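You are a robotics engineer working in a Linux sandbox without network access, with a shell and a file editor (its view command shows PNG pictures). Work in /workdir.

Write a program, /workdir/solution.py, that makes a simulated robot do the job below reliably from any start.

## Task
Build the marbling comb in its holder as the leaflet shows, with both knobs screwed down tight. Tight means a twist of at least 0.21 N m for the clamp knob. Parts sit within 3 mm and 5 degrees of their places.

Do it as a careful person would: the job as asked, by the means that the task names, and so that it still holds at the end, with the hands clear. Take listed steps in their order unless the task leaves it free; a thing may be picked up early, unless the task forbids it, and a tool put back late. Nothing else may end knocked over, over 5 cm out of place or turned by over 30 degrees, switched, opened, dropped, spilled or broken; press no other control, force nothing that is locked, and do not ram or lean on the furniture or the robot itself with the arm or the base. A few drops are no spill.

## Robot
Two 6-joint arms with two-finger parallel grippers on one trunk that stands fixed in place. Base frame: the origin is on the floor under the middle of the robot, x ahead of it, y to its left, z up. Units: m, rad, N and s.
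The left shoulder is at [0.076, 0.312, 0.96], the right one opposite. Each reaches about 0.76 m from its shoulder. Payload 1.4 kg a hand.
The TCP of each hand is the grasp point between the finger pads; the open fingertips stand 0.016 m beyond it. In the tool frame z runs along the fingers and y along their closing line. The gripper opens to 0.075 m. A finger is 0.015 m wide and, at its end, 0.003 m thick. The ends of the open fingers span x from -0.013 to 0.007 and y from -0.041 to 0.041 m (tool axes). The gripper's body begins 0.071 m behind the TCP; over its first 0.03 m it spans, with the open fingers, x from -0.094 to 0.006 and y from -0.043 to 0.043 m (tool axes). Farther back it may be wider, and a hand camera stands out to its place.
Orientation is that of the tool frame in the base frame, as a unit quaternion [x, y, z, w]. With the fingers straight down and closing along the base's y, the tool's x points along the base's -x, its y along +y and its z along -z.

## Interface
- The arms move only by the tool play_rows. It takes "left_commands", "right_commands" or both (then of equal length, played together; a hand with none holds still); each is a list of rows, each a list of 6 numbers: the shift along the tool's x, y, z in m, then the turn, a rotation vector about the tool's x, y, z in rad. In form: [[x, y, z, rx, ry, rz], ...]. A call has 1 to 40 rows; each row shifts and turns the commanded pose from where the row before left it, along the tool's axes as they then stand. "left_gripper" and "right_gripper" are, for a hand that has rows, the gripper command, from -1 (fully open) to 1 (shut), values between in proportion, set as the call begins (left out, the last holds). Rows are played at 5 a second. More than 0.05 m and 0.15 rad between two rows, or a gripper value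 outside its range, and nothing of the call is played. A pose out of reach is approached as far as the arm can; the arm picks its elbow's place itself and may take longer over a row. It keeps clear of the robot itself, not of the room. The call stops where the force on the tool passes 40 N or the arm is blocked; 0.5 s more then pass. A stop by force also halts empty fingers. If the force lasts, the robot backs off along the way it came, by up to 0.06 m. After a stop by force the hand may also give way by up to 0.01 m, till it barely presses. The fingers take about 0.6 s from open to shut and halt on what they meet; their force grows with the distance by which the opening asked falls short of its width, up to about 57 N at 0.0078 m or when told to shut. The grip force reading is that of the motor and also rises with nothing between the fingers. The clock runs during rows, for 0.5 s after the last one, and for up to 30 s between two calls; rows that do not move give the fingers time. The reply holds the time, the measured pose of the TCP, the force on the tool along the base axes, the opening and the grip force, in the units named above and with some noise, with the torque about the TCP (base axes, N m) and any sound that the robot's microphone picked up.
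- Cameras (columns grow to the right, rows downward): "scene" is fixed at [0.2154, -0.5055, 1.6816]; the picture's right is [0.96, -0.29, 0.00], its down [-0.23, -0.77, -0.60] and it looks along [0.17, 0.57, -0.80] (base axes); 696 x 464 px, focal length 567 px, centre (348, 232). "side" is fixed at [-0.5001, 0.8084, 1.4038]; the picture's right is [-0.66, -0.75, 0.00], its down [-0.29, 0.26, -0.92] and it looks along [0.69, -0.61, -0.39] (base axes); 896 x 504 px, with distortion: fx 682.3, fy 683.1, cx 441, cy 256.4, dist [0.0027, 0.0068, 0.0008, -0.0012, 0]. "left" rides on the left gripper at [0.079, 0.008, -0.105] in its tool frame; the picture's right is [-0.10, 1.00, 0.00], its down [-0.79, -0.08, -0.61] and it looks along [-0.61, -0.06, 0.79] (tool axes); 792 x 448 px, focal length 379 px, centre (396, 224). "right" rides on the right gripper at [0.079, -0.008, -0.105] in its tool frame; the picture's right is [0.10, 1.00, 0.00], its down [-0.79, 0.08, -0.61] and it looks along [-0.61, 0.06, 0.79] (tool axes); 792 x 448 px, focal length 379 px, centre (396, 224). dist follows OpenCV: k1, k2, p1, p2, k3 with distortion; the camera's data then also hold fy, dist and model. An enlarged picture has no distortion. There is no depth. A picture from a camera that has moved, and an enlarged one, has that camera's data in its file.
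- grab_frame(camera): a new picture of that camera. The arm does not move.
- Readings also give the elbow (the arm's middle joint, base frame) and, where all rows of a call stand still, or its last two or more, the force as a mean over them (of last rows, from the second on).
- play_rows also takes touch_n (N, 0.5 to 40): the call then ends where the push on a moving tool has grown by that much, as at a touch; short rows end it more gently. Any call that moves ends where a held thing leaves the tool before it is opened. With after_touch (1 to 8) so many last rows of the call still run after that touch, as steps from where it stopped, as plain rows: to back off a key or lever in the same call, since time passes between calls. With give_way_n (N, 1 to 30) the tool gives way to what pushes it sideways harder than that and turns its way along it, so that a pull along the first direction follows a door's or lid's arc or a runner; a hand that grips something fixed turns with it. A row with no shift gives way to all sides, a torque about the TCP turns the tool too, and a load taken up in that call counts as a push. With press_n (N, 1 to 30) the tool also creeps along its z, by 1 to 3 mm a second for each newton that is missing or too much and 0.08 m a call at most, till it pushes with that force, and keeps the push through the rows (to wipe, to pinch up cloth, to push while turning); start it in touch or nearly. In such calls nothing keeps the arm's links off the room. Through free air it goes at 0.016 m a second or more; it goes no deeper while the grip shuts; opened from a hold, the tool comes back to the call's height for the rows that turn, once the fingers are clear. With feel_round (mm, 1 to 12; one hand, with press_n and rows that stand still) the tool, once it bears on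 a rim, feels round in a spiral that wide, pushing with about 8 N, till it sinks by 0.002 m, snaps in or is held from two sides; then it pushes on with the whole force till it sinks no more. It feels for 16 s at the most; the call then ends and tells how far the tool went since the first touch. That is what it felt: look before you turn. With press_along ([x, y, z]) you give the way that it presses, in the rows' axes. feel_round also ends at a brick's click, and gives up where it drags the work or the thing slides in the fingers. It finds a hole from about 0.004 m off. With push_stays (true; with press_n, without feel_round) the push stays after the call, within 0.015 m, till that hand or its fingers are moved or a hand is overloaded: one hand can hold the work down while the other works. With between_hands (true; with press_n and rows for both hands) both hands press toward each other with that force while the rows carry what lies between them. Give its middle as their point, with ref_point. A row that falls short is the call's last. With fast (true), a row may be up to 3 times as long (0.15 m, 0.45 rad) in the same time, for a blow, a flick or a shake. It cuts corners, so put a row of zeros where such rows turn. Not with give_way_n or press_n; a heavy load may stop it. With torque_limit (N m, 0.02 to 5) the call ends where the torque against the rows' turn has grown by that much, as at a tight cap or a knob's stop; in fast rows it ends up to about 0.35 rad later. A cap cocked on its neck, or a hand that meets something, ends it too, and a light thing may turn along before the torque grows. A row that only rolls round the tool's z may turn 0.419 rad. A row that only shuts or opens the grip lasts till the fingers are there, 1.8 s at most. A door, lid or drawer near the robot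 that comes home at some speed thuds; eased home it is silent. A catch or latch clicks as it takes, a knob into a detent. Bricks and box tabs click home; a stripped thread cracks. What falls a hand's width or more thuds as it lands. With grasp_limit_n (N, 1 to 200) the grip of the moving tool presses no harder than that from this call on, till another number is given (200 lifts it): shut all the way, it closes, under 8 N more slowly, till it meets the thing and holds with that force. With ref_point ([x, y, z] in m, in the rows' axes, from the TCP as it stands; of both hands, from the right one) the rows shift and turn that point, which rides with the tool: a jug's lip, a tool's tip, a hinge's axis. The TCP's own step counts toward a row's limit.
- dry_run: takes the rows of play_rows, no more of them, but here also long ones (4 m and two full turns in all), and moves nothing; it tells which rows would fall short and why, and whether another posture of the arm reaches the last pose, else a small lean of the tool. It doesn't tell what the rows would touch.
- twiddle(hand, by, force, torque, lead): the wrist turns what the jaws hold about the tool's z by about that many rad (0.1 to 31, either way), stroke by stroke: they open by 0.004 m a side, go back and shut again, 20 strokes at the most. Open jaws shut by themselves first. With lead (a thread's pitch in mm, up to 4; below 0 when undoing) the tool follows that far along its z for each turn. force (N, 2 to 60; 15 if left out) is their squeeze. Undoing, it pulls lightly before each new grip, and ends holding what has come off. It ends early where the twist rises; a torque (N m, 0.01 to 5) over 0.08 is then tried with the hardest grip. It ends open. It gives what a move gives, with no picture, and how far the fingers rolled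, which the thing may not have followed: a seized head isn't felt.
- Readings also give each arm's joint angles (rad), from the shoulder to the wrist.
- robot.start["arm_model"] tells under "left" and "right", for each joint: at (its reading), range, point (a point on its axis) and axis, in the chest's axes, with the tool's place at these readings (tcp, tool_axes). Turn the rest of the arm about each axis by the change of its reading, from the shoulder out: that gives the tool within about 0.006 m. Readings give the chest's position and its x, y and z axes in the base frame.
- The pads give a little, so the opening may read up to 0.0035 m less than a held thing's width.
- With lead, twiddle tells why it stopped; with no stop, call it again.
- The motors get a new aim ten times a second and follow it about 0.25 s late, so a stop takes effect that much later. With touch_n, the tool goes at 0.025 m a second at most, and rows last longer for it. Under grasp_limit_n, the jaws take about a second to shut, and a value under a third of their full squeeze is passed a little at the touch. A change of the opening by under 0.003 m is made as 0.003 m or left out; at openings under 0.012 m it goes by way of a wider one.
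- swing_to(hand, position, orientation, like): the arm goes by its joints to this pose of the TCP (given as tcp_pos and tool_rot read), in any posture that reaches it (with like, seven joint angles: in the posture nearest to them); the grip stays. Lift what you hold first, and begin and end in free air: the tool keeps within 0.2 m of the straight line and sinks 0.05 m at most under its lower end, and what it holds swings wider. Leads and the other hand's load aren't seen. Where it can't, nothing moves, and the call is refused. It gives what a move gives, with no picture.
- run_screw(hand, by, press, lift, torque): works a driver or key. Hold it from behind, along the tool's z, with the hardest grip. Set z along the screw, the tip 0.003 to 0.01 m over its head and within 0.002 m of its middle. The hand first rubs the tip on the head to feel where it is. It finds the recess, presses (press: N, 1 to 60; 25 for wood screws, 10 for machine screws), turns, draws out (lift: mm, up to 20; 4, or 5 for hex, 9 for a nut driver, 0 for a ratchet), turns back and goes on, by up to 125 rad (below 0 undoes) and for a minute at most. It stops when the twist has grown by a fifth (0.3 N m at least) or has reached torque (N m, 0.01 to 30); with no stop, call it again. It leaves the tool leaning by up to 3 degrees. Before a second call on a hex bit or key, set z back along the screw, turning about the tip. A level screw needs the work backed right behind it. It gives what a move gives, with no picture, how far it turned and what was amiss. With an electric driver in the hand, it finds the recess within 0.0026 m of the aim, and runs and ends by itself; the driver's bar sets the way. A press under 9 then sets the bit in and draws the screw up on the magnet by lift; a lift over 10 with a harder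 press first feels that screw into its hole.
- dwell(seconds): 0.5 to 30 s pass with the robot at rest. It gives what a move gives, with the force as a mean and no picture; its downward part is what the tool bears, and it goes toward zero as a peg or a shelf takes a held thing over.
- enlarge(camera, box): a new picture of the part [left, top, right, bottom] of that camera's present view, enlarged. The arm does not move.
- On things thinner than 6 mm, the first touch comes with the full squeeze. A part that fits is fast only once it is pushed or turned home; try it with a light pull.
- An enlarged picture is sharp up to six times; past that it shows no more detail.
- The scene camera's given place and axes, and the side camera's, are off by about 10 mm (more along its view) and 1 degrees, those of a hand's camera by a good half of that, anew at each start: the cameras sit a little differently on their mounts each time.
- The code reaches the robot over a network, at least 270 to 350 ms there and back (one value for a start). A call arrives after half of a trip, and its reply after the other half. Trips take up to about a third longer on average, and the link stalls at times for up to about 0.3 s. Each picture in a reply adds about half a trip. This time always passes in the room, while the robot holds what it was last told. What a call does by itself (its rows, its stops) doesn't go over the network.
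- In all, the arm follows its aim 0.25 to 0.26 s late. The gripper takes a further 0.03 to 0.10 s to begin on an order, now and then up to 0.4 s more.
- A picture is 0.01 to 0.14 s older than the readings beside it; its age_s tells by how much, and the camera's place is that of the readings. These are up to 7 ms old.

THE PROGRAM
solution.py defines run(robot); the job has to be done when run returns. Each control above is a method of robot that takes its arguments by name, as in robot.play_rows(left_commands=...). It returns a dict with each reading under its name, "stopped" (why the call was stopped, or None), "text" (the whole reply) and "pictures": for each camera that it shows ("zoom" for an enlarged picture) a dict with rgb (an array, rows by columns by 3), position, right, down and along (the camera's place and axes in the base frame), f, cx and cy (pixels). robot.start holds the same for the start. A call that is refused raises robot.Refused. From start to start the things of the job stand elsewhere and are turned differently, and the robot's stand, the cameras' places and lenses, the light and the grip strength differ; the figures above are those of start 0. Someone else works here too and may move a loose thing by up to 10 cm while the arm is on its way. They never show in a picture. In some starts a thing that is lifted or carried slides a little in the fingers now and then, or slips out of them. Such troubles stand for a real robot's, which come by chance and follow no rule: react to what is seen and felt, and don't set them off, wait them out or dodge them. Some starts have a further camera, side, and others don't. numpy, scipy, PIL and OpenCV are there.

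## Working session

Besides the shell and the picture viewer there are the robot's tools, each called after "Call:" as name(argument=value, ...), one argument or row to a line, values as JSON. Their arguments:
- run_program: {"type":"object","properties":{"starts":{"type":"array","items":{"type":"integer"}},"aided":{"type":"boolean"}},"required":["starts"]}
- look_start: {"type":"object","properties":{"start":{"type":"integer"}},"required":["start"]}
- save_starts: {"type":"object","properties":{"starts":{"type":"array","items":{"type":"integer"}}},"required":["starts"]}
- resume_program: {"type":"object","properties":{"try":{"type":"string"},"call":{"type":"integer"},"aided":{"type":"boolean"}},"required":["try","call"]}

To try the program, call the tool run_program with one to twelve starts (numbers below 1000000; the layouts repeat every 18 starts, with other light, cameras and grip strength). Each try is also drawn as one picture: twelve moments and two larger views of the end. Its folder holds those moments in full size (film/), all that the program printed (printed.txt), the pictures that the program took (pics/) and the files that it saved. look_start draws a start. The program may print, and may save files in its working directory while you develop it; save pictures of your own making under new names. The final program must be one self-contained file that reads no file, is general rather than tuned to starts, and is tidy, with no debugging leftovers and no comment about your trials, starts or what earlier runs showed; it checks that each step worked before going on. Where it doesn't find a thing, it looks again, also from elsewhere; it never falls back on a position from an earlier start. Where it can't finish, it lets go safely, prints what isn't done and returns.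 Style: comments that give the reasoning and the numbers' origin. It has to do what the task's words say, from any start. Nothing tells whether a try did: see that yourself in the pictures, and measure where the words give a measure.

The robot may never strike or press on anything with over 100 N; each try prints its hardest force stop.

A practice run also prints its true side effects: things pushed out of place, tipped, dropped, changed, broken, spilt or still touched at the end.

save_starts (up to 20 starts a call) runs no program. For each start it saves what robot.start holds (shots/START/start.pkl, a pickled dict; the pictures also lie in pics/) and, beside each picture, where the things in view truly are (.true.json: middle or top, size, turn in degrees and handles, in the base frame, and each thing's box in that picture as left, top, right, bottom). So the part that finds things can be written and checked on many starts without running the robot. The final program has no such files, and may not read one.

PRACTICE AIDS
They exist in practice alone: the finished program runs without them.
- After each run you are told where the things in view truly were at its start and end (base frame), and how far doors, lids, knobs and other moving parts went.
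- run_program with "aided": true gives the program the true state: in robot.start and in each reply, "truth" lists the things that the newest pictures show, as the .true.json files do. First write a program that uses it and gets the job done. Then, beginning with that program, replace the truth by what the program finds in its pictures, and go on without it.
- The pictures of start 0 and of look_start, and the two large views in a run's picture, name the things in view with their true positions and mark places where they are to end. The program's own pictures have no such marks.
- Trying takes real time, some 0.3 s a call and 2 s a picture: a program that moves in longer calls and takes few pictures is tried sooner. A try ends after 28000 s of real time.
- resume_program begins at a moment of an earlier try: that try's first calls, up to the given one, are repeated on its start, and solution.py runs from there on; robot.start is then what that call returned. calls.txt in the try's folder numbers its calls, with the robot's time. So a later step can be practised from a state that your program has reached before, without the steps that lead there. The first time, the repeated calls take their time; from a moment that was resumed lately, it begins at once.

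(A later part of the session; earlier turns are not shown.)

View /workdir/v/k.png

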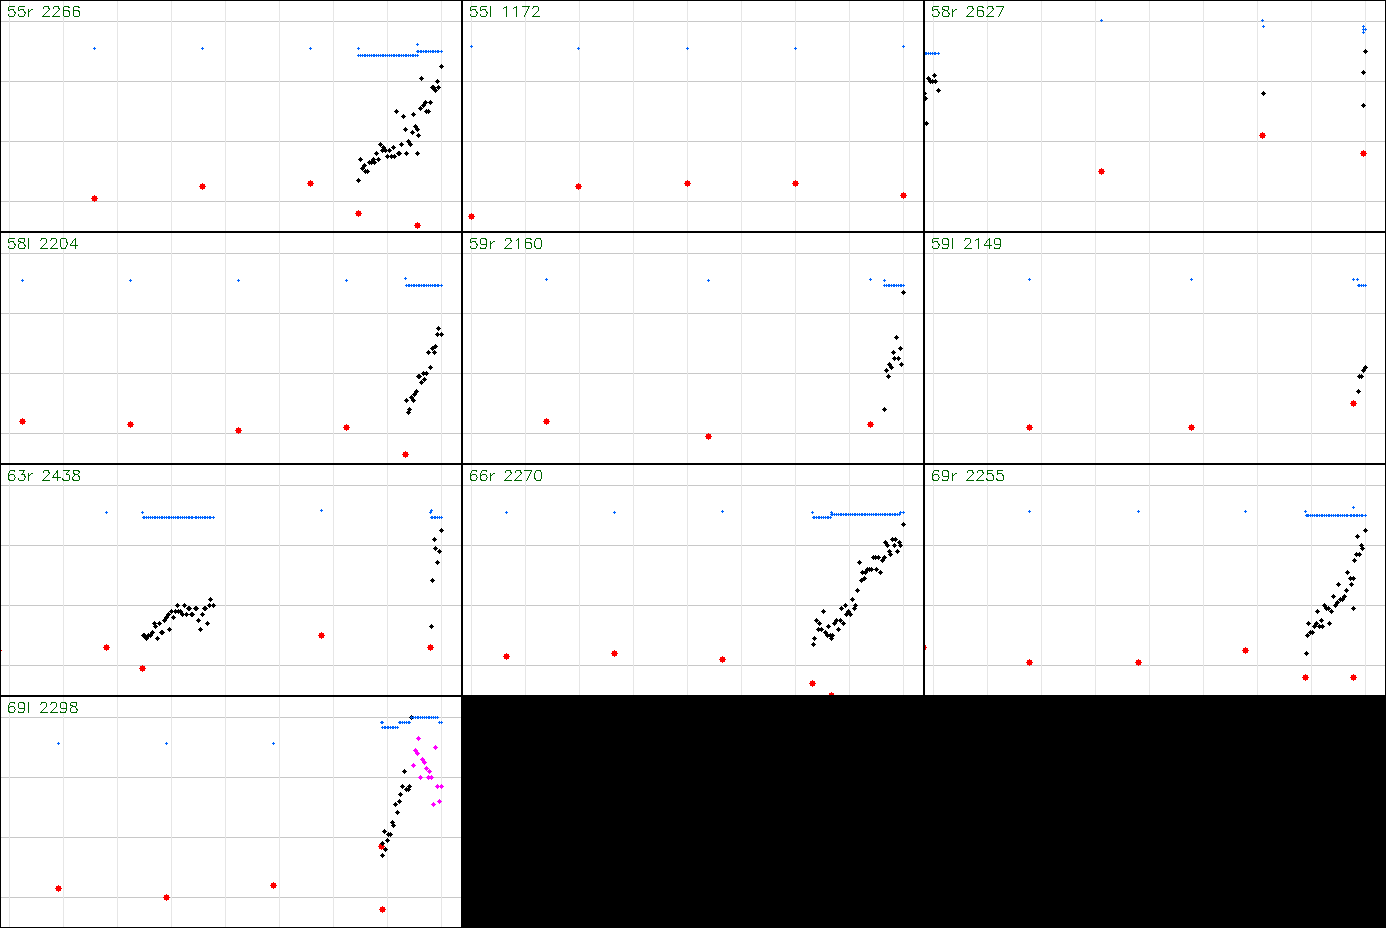

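```bash
cd /workdir; ls; cat dev/all13.txt | head -150; ps aux | grep -c dry.py
```

```text
build.py
dev
pics
runs
shots
solution.py
src
src_020
src_021
start0
v
5
```

```bash
cd /workdir; wc -l src/*
```

```text
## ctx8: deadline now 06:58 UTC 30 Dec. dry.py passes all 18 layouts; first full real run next
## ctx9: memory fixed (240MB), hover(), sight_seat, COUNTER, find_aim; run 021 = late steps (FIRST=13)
    42 src/05_dev.py
   306 src/10_geometry.py
   269 src/20_vision.py
   107 src/25_parts.py
   351 src/30_arm.py
   336 src/40_bench.py
   395 src/50_handling.py
   171 src/55_raking.py
   464 src/60_building.py
     9 src/90_run.py
  2450 total
```

```bash
cd /workdir; cat src/60_building.py; cat src/90_run.py src/05_dev.py
```

```text
# ---------------------------------------------------------------- fitting the parts

RELEASE = 11 * MM  # a pin or peg is let go this far above its seat, where the fingers are well clear of the bar
CORK_TOP = HEAD + CORK_THICKNESS
CLAMP_TOP = CORK_TOP + CLAMP_THICKNESS
# Each part's place in the pin bar's frame, in the leaflet's order, each row from right to left.
PLACES = ([(shape, (x, y, HEAD / 2)) for shape, holes in ((THICK, THICK_HOLES), (THIN, THIN_HOLES), (PEG, PEG_HOLES)) for x, y, _ in holes]
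          + [(CORK, (0, 0, CORK_TOP)), (CLAMP, (0, 0, CLAMP_TOP))] + [(KNOB, (0, s * STUD_Y, CLAMP_TOP + 12)) for s in (-1, 1)])
HOME = 2.2 * MM  # a part may stand this high over its place: the 3 mm allowed, less the error of measuring it
FLAT = np.pi / 4  # from one flat of a knob to the next
TIGHT = 0.45  # N m
KNOB_OPENING = 42 * MM  # wide enough to swing round a knob's corners
LIGHT_GRIP, FIRM_GRIP = 10, 35  # N


def tops(shape):
    """The points of a part by which it is judged to be home, and pressed there."""
    return grid([0], (-110, 110), [0]) * MM if shape in THICKNESS else HEAD / 2 * MM * UP[None]


class Builder(Fetcher):
    """Fits the parts. The soft joints make each small move half a millimetre wrong, so all fits end by touch.

    A place is a thing at the pose where it belongs; it is in `fitted` once the part is there.
    """

    def fetch_for(self, place, goals, lift):
        """Gets the small part that is due, from the right, into a hand. Returns the arm and the best of the goal poses."""
        parts = sorted((thing for thing in self.loose if thing.shape is place.shape), key=lambda thing: thing.pose.p[1])
        onward = self.fitting(self.find(place.shape), goals, lift)
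        parts = [part for part in parts if part.pose.p[1] < parts[0].pose.p[1] + 0.15]
        arm = self.fetch(max(parts, key=lambda part: (self.plan(part, onward, 0) or [0])[0]), onward)
        score, tools = self.rate(arm, arm.load.pose[None], goals, 1.0, np.array([arm.width + PLAY - 2 * MM]), lift)
        if score[0] == 0:
            raise Trouble(f"a {place.shape.name} sits badly in the fingers")
        return arm, tools[0] @ arm.load.pose

    def sight_bar(self, views, bar, point, others):
        """The pin bar's pose as the views show it round a point, or else `bar`.

        Much of the bar gets hidden, so it is first found together with its holder and all that is fitted, and each
        time from where the holder is known to be. Strips have 0.7 mm of play on the studs: the last fit is without them.
        """
        holder, heads, layers = self.holder.pose, [], []
        for thing in self.fitted:
            at = holder.inv @ thing.pose.p
            if thing.shape in THICKNESS:
                layers += [Prism(s.corners, s.foot + at[2], s.top + at[2]) for s in thing.shape.solids if isinstance(s, Prism)]
            elif thing.shape is not KNOB:
                heads.append(Rod(thing.shape.head / MM, (0, HEAD - 0.8), at[:2] / MM, step=1.5))
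        whole = Thing(Shape("comb", HOLDER.solids + heads + layers), holder)
        fit = locate(views, whole, [1.5 * MM] * 3 + [0.2 * DEG] * 3, others, point, by_colour=False, tries=5)
        strips = [thing.at(fit.pose @ holder.inv @ thing.pose) for thing in self.fitted if thing.shape in THICKNESS]
        last = track(views, Thing(Shape("comb", BAR.solids + heads), fit.pose), [0.5 * MM] * 3 + [0.2 * DEG] * 3, (3, 2), others + strips, point)
        note("bar", round(fit.share, 2), fit.count, ((fit.pose @ (holder.inv @ point) - point) / MM).round(1), (fit.pose.minus(holder)[3:] / DEG).round(1), round(last.share, 2), last.count, ((last.pose @ (fit.pose.inv @ point) - point) / MM).round(1))  # DEV
        for view in views:  # DEV
            keep(view, *others, Thing(BAR, last.pose))  # DEV
        return last.pose if last.share > 0.75 and last.count >= 20 else fit.pose if fit.share > 0.65 and fit.count >= 30 else bar

    def sight_part(self, arm, bar, spread):
        """Measures the held pin, peg or knob and the bar under it in one picture. Returns the bar's pose."""
        arm.check_load()
        tip = arm.load.shape.tip
        view = arm.look(arm.held().pose @ (0.6 * tip), 0.15)
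        held = arm.held()
        for doubt in (spread, 2.5, 5):  # it may have slid in the fingers
            fit = locate([view], held, doubt * in_own_axes(held.pose, [1.3, 0.8, 1.3, 0.8, 2.5, 0]), [Thing(BAR, bar + -2.5 * MM * UP)], by_colour=False)
            note("in hand", round(fit.share, 2), fit.count, (turn_vector((held.pose.inv @ fit.pose).R) / DEG).round(1), "tip", ((held.pose.inv @ fit.pose @ tip - tip) / MM).round(1))  # DEV
            if fit.share > 0.76:
                arm.load.pose, held.pose = arm.pose.inv @ fit.pose, fit.pose
                return self.sight_bar([view], bar, held.pose @ tip, [held])
        keep(view, held.at(fit.pose))  # DEV
        raise Trouble(f"a {held.shape.name} is not in the hand as it should be")

    def sight_strip(self, arm, bar, spread):
        """Measures the held strip with the other hand's camera, and the bar too while it shows. Returns the bar's pose."""
        arm.check_load()
        views, fits = self.stud_views(self.other(arm)), []
        held, hand = arm.held(), Thing(HAND, arm.pose)
        for doubt in (spread, 3, 5, 3):  # with only one of its ends found, three quarters of the outline still fit
            guess = held.at(max(fits, key=lambda fit: fit.count).pose) if len(fits) == 3 else held
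            fits.append(locate(views, guess, doubt * in_own_axes(held.pose, [1.5, 1.5, 0.7, 0.4, 0.7, 0.7]), [hand], by_colour=False, tries=6))
            note("in hand", round(fits[-1].share, 2), fits[-1].count, ((held.pose.inv @ fits[-1].pose).minus(Pose()) / UNITS).round(1))  # DEV
            if fits[-1].share > 0.88:
                break
        fit = max(fits, key=lambda fit: fit.share)
        if fit.share > 0.72:
            arm.load.pose, held.pose = arm.pose.inv @ fit.pose, fit.pose
        for view in views:  # DEV
            keep(view, held)  # DEV
        high = (bar.inv @ held.pose.p)[2] - THICKNESS[held.shape] > (STUD_HEIGHT + 6) * MM
        return self.sight_bar(views, bar, bar.p, [held, hand]) if high else bar

    def stud_views(self, arm):
        return [arm.look(stud - 0.008 * UP, 0.18) for stud in self.holder.pose @ STUD_TOPS]

    def sight_seat(self, place, views, bar):
        """The pose of a part that is in its place or up to 20 mm over it, or None if the views do not show it there.

        It is measured against the bar in the same views, as the joints' play shifts both by up to 4 mm.
        """
        shape, back = place.shape, self.holder.pose.inv
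        shift = self.sight_bar(views, bar, place.pose.p, [place.at(bar @ back @ place.pose)]) @ back
        others = [thing.at(shift @ thing.pose) for thing in [self.holder] + self.fitted if thing is not place]
        seat = shift @ place.pose
        spins, spread = ((0, FLAT / 2), [0.7, 0.7, 2, 1, 1, 6]) if shape is KNOB else ((0,), [0.7, 0.7, 2, 1.5, 1, 0.3])
        guesses = [seat @ level(rise * MM * UP, spin) for rise in (0, 5, 10, 15) for spin in spins]
        fit = best_of(views, place, guesses, spread, others, by_colour=False)
        colour = shape in (THICK, THIN, PEG) and colour_match(views[0], seat, shape.patches[:1])
        note("seated", shape.name, round(fit.share, 2), fit.count, round(colour, 2), (fit.pose.minus(seat) / UNITS).round(1))  # DEV
        for view in views:  # DEV
            keep(view, place.at(fit.pose))  # DEV
        off = fit.pose.p - seat.p
        if fit.share > 0.7 and off[2] > -4 * MM and norm(off[:2]) < 4 * MM:  # else it has fitted the part below
            return shift.inv @ fit.pose
        return place.pose if colour > 0.4 else None

    def confirm(self, place, views, bar):
        """Checks that a part which has been let go is down in its place."""
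        seen = self.sight_seat(place, views, bar)
        if seen is None or (seen @ tops(place.shape) - place.pose @ tops(place.shape))[:, 2].max() > HOME:
            raise Trouble(f"a {place.shape.name} does not seem to sit in its place")

    # ------------------------------------------------------------ pins and pegs

    def insert(self, place):
        """Sets a pin or peg into its hole in the bar."""
        if place in self.fitted:
            return
        bar, length = self.holder.pose, norm(place.shape.tip) - HEAD / 2 * MM
        hole = bar.inv @ place.pose.p * [1, 1, 0]
        arm, goal = self.fetch_for(place, level(place.pose.p + RELEASE * UP, HEADINGS), length - 5 * MM)
        pin = arm.load

        def tool(height):  # with the tip that far over the hole
            return bar @ level(hole + height * UP - pin.shape.tip, goal.yaw - bar.yaw) @ pin.pose.inv

        def tip():
            return bar.inv @ arm.held().pose @ pin.shape.tip - hole

        self.go(arm, tool(8 * MM), hold=2)
        for _ in range(5):
            bar = self.sight_part(arm, bar, 1)
            for _ in range(3):
                arm.settle(tool(2.5 * MM), pin.pose @ pin.shape.tip, (0.5 * MM, 1.5 * MM), 5)
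                bar = self.sight_part(arm, bar, 0.7)
                note("off", (tip() / MM).round(1))  # DEV
                if norm(tip()[:2]) < 0.7 * MM:
                    break
            arm.line(arm.aim_for(tool(-8 * MM)), pace=0.07, hold=1)
            note("in", (tip() / MM).round(1))  # DEV
            if -4.5 * MM < tip()[2] < -2.5 * MM:  # the point rubs on the rim
                arm.line(arm.aim + -4 * MM * UP, pace=0.07, hold=1)
            for _ in range(3):
                if tip()[2] < -4.5 * MM:
                    break
                # The tip stands on the bar, which tells its range from the camera. Draw it across the hole.
                bar = self.sight_part(arm, bar, 1)
                sight = bar.inv @ (arm.pose @ arm.mount.p) - hole - tip()
                miss = tip() - sight * np.clip(tip()[2] / sight[2], -0.02, 0.02)
                arm.line(arm.aim + bar.R @ (-(miss + 1.5 * MM * unit(miss)) * [1, 1, 0]), pace=0.02, hold=2)
                note("drawn", (miss / MM).round(1), (tip() / MM).round(1))  # DEV
            if tip()[2] < -4.5 * MM:
                bar = self.sight_part(arm, bar, 1)  # the pin may as well have tipped in the fingers
                note("seen", (tip() / MM).round(1))  # DEV
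                if tip()[2] < -3 * MM and norm(tip()[:2]) < 3 * MM:
                    break
            arm.line(arm.command(tool(7 * MM)), pace=0.2, hold=2)
        else:
            raise Trouble(f"a {pin.shape.name} does not enter its hole")
        arm.line(arm.aim_for(tool(RELEASE - length)), pace=0.15, hold=1, touch_n=15)
        note("down", (tip() / MM).round(1))  # DEV
        self.let_go(arm, 0.025)
        self.confirm(place, [arm.look(place.pose.p, 0.13)], bar)
        self.fitted.append(place)

    # ------------------------------------------------------------ strips

    def lower_over(self, arm, studs, over, depth, sight):
        """Lowers the held part over studs till they are `depth` deep in it.

        `over` is its pose in the bar's frame with the underside level with their tops; `sight` measures it and the bar.
        Returns the bar's pose as last seen.
        """
        part, bar, holes = arm.load, self.holder.pose, over.inv @ studs
        turns = np.arange(1, 40) * np.pi / 4
        spiral = 3.3 * MM * np.sin(turns / 10)[:, None] * about(2, turns)[..., 0]  # out and back in, five times round

        def tool(height):
            return bar @ (over + height * UP) @ part.pose.inv

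        def offsets():
            return bar.inv @ arm.held().pose @ holes - studs

        for _ in range(5):
            bar = sight(arm, bar, 1.5)
            for _ in range(3):
                arm.settle(tool(3 * MM), part.pose @ holes.mean(0), (0.5 * MM, 1.5 * MM), 4)
                bar = sight(arm, bar, 0.7)
                note("off", (offsets() / MM).round(1).tolist())  # DEV
                if norm(offsets()[:, :2]).max() < 0.8 * MM:
                    break
            arm.line(arm.aim_for(tool(-9 * MM)), pace=0.07, hold=1)
            for rub in range(3):
                if rub:
                    arm.play(arm.aim + spiral, hold=1)
                bar = sight(arm, bar, 1)
                note("on", rub, (offsets() / MM).round(1).tolist(), arm.force)  # DEV
                if offsets()[:, 2].max() < -depth and norm(offsets()[:, :2]).max() < 3 * MM:
                    return bar
            arm.line(arm.command(tool(14 * MM)), pace=0.2, hold=2)
        raise Trouble(f"a {part.shape.name} does not go over its stud")

    def fetch_strip(self, strip, goal):
        """Gets a strip into a hand that can bring it to the goal. Returns the arm.

        No arm reaches the holder with a hand that points down, as it must to take a strip off the rack.
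        So the other hand takes it over, by its faces.
        """
        edges, faces = GRIPS[strip.shape], FACE_GRIPS[strip.shape]
        scores = {}
        for giver in self.arms.values():  # the taker's camera must point away from the giver, not to block its view
            fit = faces.fit * (SIDE[giver.side] * faces.poses.R[:, 1, 2] < 0)
            scores[giver] = self.rate(self.other(giver), faces.poses, goal[None], fit[:, None], faces.width + PLAY, 0.015, [strip])[0]

        def pairs(giver, holds):
            return scores[giver] * (SIDE[giver.side] * (holds.inv.p[..., 1, None] - faces.poses.inv.p[:, 1]) > HANDS_APART)

        onward = np.array([pairs(arm, edges.poses).max(1) * edges.firm for arm in scores])
        if strip.shape is CORK and (self.plan(strip, onward, 0) or [0])[0] < 0.15:  # the clamp bar lies too close to it
            self.put_away(self.fetch(self.find(CLAMP), self.movable(self.find(CLAMP))))
        giver = self.fetch(strip, onward)
        best = pairs(giver, giver.load.pose).argmax()
        note("face", faces.poses.inv.p[best] / MM, round(bearing(faces.poses.inv.R[best][:, 2]) / DEG), faces.poses.inv.R[best][2, 1].round(), scores[giver][best].round(2))  # DEV
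        return self.hand_over(giver, faces.poses[best], faces.width[best])

    def lay(self, place):
        """Lays a strip over the studs, while the other hand's camera watches."""
        if place in self.fitted:
            return
        bar, over = self.holder.pose, Pose((STUD_HEIGHT * MM + THICKNESS[place.shape]) * UP)
        arm = self.fetch_strip(self.find(place.shape), bar @ over + -7 * MM * UP)
        helper = self.other(arm)
        self.go(arm, bar @ over @ arm.load.pose.inv + 15 * MM * UP, pace=0.6, hold=2)
        self.at_work.add(helper)
        shown = np.array([(-4, 0, -8), (-4, 0, -18), (-27, 0, -45), (0, 0, 30), (-22, 40, 30), (22, -40, 30)])  # stud, bar and strip
        points = bar @ (STUD_TOPS[:, None] + shown * MM).reshape(-1, 3)
        self.go(helper, self.viewpoint(helper, points, 0.0), 0.0, hold=2)
        bar = self.lower_over(arm, STUD_TOPS, over, 3 * MM, self.sight_strip)
< truncated lines 252-263 >
...within easy reach, while the clamp bar is still there to rake them."""
        for knob in [thing for thing in self.loose if thing.shape is KNOB]:
            onward = self.movable(knob)
            if norm((knob.pose.p - self.nearest(knob).base)[:2]) > 0.56 or (self.plan(knob, onward, 0) or [0])[0] < 0.5:
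                self.put_away(self.fetch(knob, onward))

    def screw_on(self, place):
        """Sets a knob on its stud, over which it drops by 6 mm before its thread bites, and screws it down."""
        stud = STUD_TOPS[norm(self.holder.pose @ STUD_TOPS - place.pose.p).argmin()]
        if place not in self.fitted:
            arm, goal = self.fetch_for(place, level(self.holder.pose @ (stud - KNOB.tip - 5 * MM * UP), HEADINGS), 0.015)
            self.go(arm, (goal + 13 * MM * UP) @ arm.load.pose.inv, hold=2)
            self.lower_over(arm, stud[None], self.holder.pose.inv @ goal + 5 * MM * UP, 4 * MM, self.sight_part)
            self.let_go(arm)
            self.fitted.append(place)
            checkpoint(self, f"on{int(stud[1] > 0)}")  # DEV
        self.tighten(place)

    def turning_room(self, place):
        """The arm and grip with which a hand swings farthest round a knob on its stud, and its least and greatest heading."""
        options = []
        for arm, tilt in itertools.product(self.arms.values(), np.arange(35, 81, 5) * DEG):
            grip = Pose(7 * MM * UP, hand_turn(0, tilt).T) @ Pose(-3 * MM * UP)  # a little high, for the fingers to clear the clamp bar
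            headings = bearing(place.pose.p - arm.base) + np.arange(-100, 101, 5) * DEG
            tools = level(place.pose.p, headings) @ grip.inv
            free = np.minimum(arm.leeway(tools + -2 * MM * UP), arm.leeway(tools + 18 * MM * UP)) > 0.07
            free[free] = self.clearance(arm, tools[free], KNOB_OPENING, [place]) > 2 * MM
            for run in np.split(np.arange(len(free)), np.flatnonzero(np.diff(free)) + 1):
                first, last = headings[run[[0, -1]]]
                if free[run[0]] and last - first > FLAT:
                    flats = int((last - first - 0.01) / FLAT)
                    spare = (last - first - flats * FLAT) / 2
                    worth = flats + min(spare, 0.1) - 0.3 * abs(tilt - 45 * DEG)
                    options.append((worth, arm, grip, first + 0.7 * spare, last - 0.7 * spare))
        if not options:
            raise Trouble("no hand can turn a knob")
        return max(options, key=lambda option: option[0])[1:]

    def sight_knob(self, arm, place):
        """A knob's pose on its stud, as high and as turned as a hand's camera shows it."""
        view = arm.look(place.pose.p, 0.15)
        guesses = [place.pose @ level(rise * MM * UP, spin) for rise in (1, 5) for spin in (0, FLAT / 2)]
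        fit = best_of([view], place, guesses, [1.5, 1.5, 1.5, 1, 1, 6], self.things([place]), by_colour=False)
        note("knob", round(fit.share, 2), fit.count, ((fit.pose.p - place.pose.p) / MM).round(1), round(wrap(fit.pose.yaw, FLAT) / DEG, 1))  # DEV
        keep(view, place.at(fit.pose))  # DEV
        if fit.share < 0.7:
            raise Trouble("a knob is not seen on its stud")
        return level(np.r_[place.pose.p[:2], fit.pose.p[2]], fit.pose.yaw)

    def tighten(self, place):
        """Screws a knob down. The hand is tilted, so it can't roll: it swings round the stud, stroke by stroke."""
        arm, grip, least, most = self.turning_room(place)
        note("ROOM", arm.side, round(np.arccos(-grip.R[2, 2]) / DEG), round(least / DEG), round(most / DEG))  # DEV

        def tool(heading):
            return level(knob.p, heading) @ grip.inv

        def arc(first, last, drop=0.0):
            return [arm.command(tool(heading) + -drop * UP) for heading in np.linspace(first, last, int(abs(last - first) / 0.13) + 2)]

        def heading():
            return (arm.pose @ grip).yaw

        knob = place.pose + 18 * MM * UP
        self.go(arm, tool((least + most) / 2), KNOB_OPENING, hold=2)
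        knob = self.sight_knob(arm, place)
        for stroke in range(60):
            first = most - (most - knob.yaw) % FLAT
            arm.play([arm.aim] * 3 + arc(heading(), first), KNOB_OPENING, hold=2)
            arm.find_aim()
            if stroke % 6 == 5:
                knob = self.sight_knob(arm, place)
            arm.settle(tool(first), grip.p, (1.5 * MM, 2 * MM), 2)
            self.grasp(arm, KNOB, 0.031, LIGHT_GRIP)
            stopped = arm.play(arc(first, least, 1.5 * MM), hold=2, torque_limit=0.12)
            note("stroke", stroke, round((first - heading()) / DEG, 1), round((heading() - least) / DEG, 1), round(arm.opening / MM, 1), arm.force, arm.torque, stopped)  # DEV
            if stopped or arm.torque[2] > 0.15 or heading() - least > 4 * DEG:
                checkpoint(self, f"snug{int(knob.p[1] > self.holder.pose.p[1])}")  # DEV
                arm.play([], 0.0, hold=3, grasp_limit_n=FIRM_GRIP)
                aim = heading()
                while aim > least and arm.torque[2] < TIGHT:
                    aim -= 1.5 * DEG
                    arm.play([arm.command(tool(aim))], hold=3)
                    note("twist", round((first - heading()) / DEG, 1), round((heading() - aim) / DEG, 1), round(arm.opening / MM, 1), arm.force, arm.torque)  # DEV
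                if arm.torque[2] >= TIGHT and OVER[0] and knob.p[1] > self.holder.pose.p[1]:  # DEV
                    for _ in range(16):  # DEV
                        aim -= 1.5 * DEG; arm.play([arm.command(tool(aim))], hold=3)  # DEV
                        note("over", round((first - heading()) / DEG, 1), round((heading() - aim) / DEG, 1), round(arm.opening / MM, 1), arm.force, arm.torque)  # DEV
                        if arm.torque[2] > OVER[0] or aim < least - 5 * DEG: break  # DEV
                    break  # DEV
                if arm.torque[2] >= TIGHT:
                    break
            knob = level(knob.p, heading())
        else:
            raise Trouble("a knob does not come tight")
        arm.play([arm.command(tool(heading()))], hold=2)
        arm.play([], KNOB_OPENING, hold=3)
        arm.rise(0.03, hold=2)
        self.confirm(place, [arm.look(place.pose.p, 0.15)], self.holder.pose)

    # ------------------------------------------------------------ when a step has not worked

    def press(self, point, depth):
        """Presses a point down with the tips of the closed fingers."""
        arm = min(self.arms.values(), key=lambda arm: norm(point - arm.base))
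        heading, tilt = grid(np.arange(-40, 41, 20), np.arange(20, 71, 10)).T * DEG
        tools = Pose(point + 4 * MM * UP, hand_turn(bearing(point - arm.base) + heading, tilt)) @ Pose(np.array([-6, 0, -15]) * MM)
        score = self.reach(arm, tools, 0.03) * self.room(arm, tools, np.zeros(len(tilt)), 0.03) * (1 - 0.2 * tilt)
        tool = tools[score.argmax()]
        self.go(arm, tool + HOVER, 0.0, hold=1)
        self.descend(arm, tool)
        arm.shift(-(depth + 0.012) * UP, pace=0.2, hold=1, touch_n=8)
        arm.line(arm.command(tool + HOVER), pace=0.4)

    def review(self, place):
        """Looks whether a part has got to its place after all, and presses it home if it stands high."""
        self.fitted, points = [thing for thing in self.fitted if thing is not place], tops(place.shape)
        for _ in range(3):
            seen = self.sight_seat(place, [self.view_of(self.nearest(place), place)], self.holder.pose)
            if seen is None:
                return
            heights = (seen @ points - place.pose @ points)[:, 2]
            if place.shape is KNOB or heights.max() < HOME:
                self.fitted.append(place)
                return
            self.press((seen @ points)[heights.argmax()], heights.max())
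        raise Trouble(f"a {place.shape.name} does not go home")

    def empty_hands(self):
        """Draws the hands up from where they are and sets down what they hold."""
        for arm in sorted(self.at_work, key=lambda arm: arm.load is not None):
            with contextlib.suppress(Trouble):
                arm.check_load()
            if not arm.load and arm.reply[arm.side + "_grip_force"] > 3:
                arm.play([], arm.opening + PLAY, hold=3)
            arm.rise(0.055, pace=0.3, hold=1)
            if arm.load:
                self.put_away(arm)
            elif len(self.at_work) > 1:
                self.park(arm)

    def recover(self, place=None):
        """Empties the hands and finds anew where everything is."""
        spots = [(arm, arm.pose.p * [1, 1, 0] + self.table * UP) for arm in self.at_work]
        self.empty_hands()
        if place:
            self.review(place)
        if self.leaflet and place not in self.fitted:
            views = [view for arm, spot_ in spots for view in self.sweep(arm, 2, spot_)]
            for arm in sorted(self.arms.values(), key=lambda arm: arm not in self.at_work):
                views += self.sweep(arm, 4)
            self.find_things(views)

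    def persist(self, step, *place):
        """Does a step, and after a trouble looks round and does it again. Returns whether it has worked."""
        for attempt in range(6):
            try:
                if attempt:
                    self.recover(*place)
                step(*place)
                return True
            except (Trouble, ValueError) as trouble:  # the latter from a fit or a plan that has nothing to go by
                note("TROUBLE", trouble, "/".join(f"{f.name}:{f.lineno}" for f in __import__("traceback").extract_tb(trouble.__traceback__)))  # DEV
                print(f"Trouble: {trouble}.")
        return False

    # ------------------------------------------------------------ the job

    def get_ready(self):
        if not self.leaflet:
            self.find_things(self.survey())

    def build(self):
        """Builds the comb. Returns the names of the parts that are not fitted."""
        ready = self.persist(self.get_ready)
        checkpoint(self, "survey")  # DEV
        for done, (shape, at) in enumerate(PLACES):
            if done < FIRST[0]: continue  # DEV
            note("STEP", done, shape.name, max(arm.reply["clock"] for arm in self.arms.values()), round(_time.process_time()))  # DEV
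            step = self.screw_on if shape is KNOB else self.lay if shape in THICKNESS else self.insert
            if ready and shape is CORK:
                self.persist(self.bring_knobs_near)
                checkpoint(self, "near")  # DEV
            if not (ready and self.persist(step, Thing(shape, self.holder.pose @ Pose(np.array(at) * MM)))):
                note("GIVEN UP", done); print("GIVEN UP", done); self.persist(self.recover)  # DEV
                if shape not in THICKNESS: continue  # DEV
                return [shape.name for shape, _ in PLACES[done:]]
            checkpoint(self, f"done{done}")  # DEV
        return []

    def withdraw(self):
        """Leaves both hands empty and clear of the work."""
        for _ in range(3):
            with contextlib.suppress(Trouble, ValueError):
                self.empty_hands()
                for arm in list(self.at_work):
                    self.park(arm)
                return
        for arm in self.at_work:
            if arm.load:  # with no place found for it, it is lowered till it rests
                arm.rise(self.table - arm.pose.p[2], touch_n=6)
                self.let_go(arm, 0.06)


def run(robot):
    _ONLINE[0], robot = True, Counting(robot)  # DEV
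    builder = Builder(robot)
    left = builder.build()
    builder.withdraw()
    note("END", left, max(arm.reply["clock"] for arm in builder.arms.values()), round(_time.process_time()), __import__("resource").getrusage(0).ru_maxrss // 1024)  # DEV
    print("Not fitted: " + ", ".join(left) if left else "The comb is built and both knobs are tight.")
import pickle as _pickle, time as _time, os as _os  # DEV
import numpy as _np  # DEV
_np.set_printoptions(precision=4, suppress=True, linewidth=200)  # DEV
_LOG = None  # DEV
_VIEWS = []  # DEV
_ONLINE = [False]  # DEV
def note(*a):  # DEV
    global _LOG  # DEV
    if not _ONLINE[0]: return print(*a) if _os.environ.get('V') else None  # DEV
    _LOG = _LOG or open('log.txt', 'w')  # DEV
    print(*a, file=_LOG, flush=True)  # DEV
def keep_view(v, mount):  # DEV
    _VIEWS.append(dict(side=v.side, angles=v.angles, opening=v.opening, p=v.pose.p, R=v.pose.R, white=v.white, mount=(mount.p, mount.R)))  # DEV
    v.number = len(_VIEWS) - 1; note('view', v.number)  # DEV
    if _ONLINE[0]: _pickle.dump(_VIEWS, open('views.pkl', 'wb'))  # DEV
def dump_views(name, views, **more):  # DEV
    _pickle.dump(dict(views=[dict(side=v.side, p=v.pose.p, R=v.pose.R, f=v.f, c=v.centre, white=v.white, covered=_np.packbits(v.covered), rgb=(v.rgb // 255).astype("u1")) for v in views], **more), open(name, 'wb'))  # DEV
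UNITS = _np.r_[[1e-3] * 3, [_np.pi / 180] * 3]  # DEV
_KEPT = []  # DEV
def keep(view, *things):  # DEV
    _KEPT.append((view.number, [(t.shape.name, t.pose.p, t.pose.R) for t in things]))  # DEV
    if _ONLINE[0]: _pickle.dump(_KEPT, open('kept.pkl', 'wb'))  # DEV
class Counting:  # DEV
    def __init__(s, robot): s.robot, s.start, s.Refused, s.calls = robot, robot.start, robot.Refused, 0  # DEV
    def __getattr__(s, name):  # DEV
        def call(**k):  # DEV
            s.calls += 1; s.last = getattr(s.robot, name)(**k); return s.last  # DEV
        return call  # DEV
def checkpoint(b, name):  # DEV
    P = lambda T: (_np.array(T.p), _np.array(T.R)); T = lambda t: t and (t.shape.name, P(t.pose))  # DEV
    calls = getattr(b.arms['left'].robot, 'calls', 0); note('CHECKPOINT', name, calls)  # DEV
    arms = {h: dict(offsets=a.offsets, white=a.white, width=a.width, picture_shift=a.picture_shift, mount=P(a.mount), aim=P(a.aim), load=T(a.load), lens={k: v for k, v in a.lens.items() if k != 'rgb'}) for h, a in b.arms.items()}  # DEV
    if _ONLINE[0]: _pickle.dump(dict(calls=calls, arms=arms, holder=P(b.holder.pose), loose=list(map(T, b.loose)), fitted=list(map(T, b.fitted)), leaflet=T(b.leaflet), at_work=[a.side for a in b.at_work]), open(f'state_{name}.pkl', 'wb'))  # DEV
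def restore(kind, robot, d):  # DEV
    S = {x.name: x for x in list(globals().values()) if isinstance(x, Shape)}; T = lambda t: t and Thing(S[t[0]], Pose(*t[1]))  # DEV
    robot.start = dict(robot.dwell(seconds=0.5), pictures={h: dict(a['lens'], rgb=_np.full((448, 792, 3), 128, _np.uint8)) for h, a in d['arms'].items()})  # DEV
    b = kind(robot); robot.calls += d['calls']  # DEV
    for h, a in d['arms'].items(): vars(b.arms[h]).update(a, mount=Pose(*a['mount']), aim=Pose(*a['aim']), load=T(a['load']), lens=robot.start['pictures'][h])  # DEV
    b.calibration.holder, b.loose, b.fitted, b.leaflet, b.at_work = Pose(*d['holder']), list(map(T, d['loose'])), list(map(T, d['fitted'])), T(d['leaflet']), {b.arms[h] for h in d['at_work']}  # DEV
    return b  # DEV
FIRST = [0]  # DEV
OVER, LIMIT = [0], [3000]  # DEV
```

```bash
cd /workdir; ps aux | grep dry.py | head; cat dev/all.sh; tail -n 30 dev/o1.txt dev/o2.txt
```

```text
agent    31152  0.0  0.1   5260  4192 ?        S    07:53   0:00 /bin/bash ./all.sh dry.py
agent    31158  0.0  0.0   5260  1956 ?        S    07:53   0:00 /bin/bash ./all.sh dry.py
agent    31262  0.0  0.0   4320  2684 ?        S    07:55   0:00 grep dry.py
#!/bin/bash
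cd /workdir/dev; (OMP_NUM_THREADS=1 python $1 0 1 2 3 4 5 6 7 8 > o1.txt 2>&1 &  OMP_NUM_THREADS=1 python $1 9 10 11 12 13 14 15 16 17 > o2.txt 2>&1; wait); cat o1.txt o2.txt
==> dev/o1.txt <==
0 ok 421s 147c 50v cpu55 14:clampl0.32 ~l0.034 16:clampr0.33 T45:137 T50:136 GAP (-0.0077, ['fetch_strip', 'hand_over'], '16') LEE (-0.04, ['empty_hands', 'rise'], '18')

==> dev/o2.txt <==
9 ok 510s 201c 60v cpu60 ~l0.12 14:guidel0.49> 15:clampr0.28 ~r0.057 16:clampr0.37 T60:93 T45:93 GAP (-0.0033, ['fetch_strip', 'hand_over'], '15') LEE (0.06, ['empty_hands', 'rise'], '18')
```

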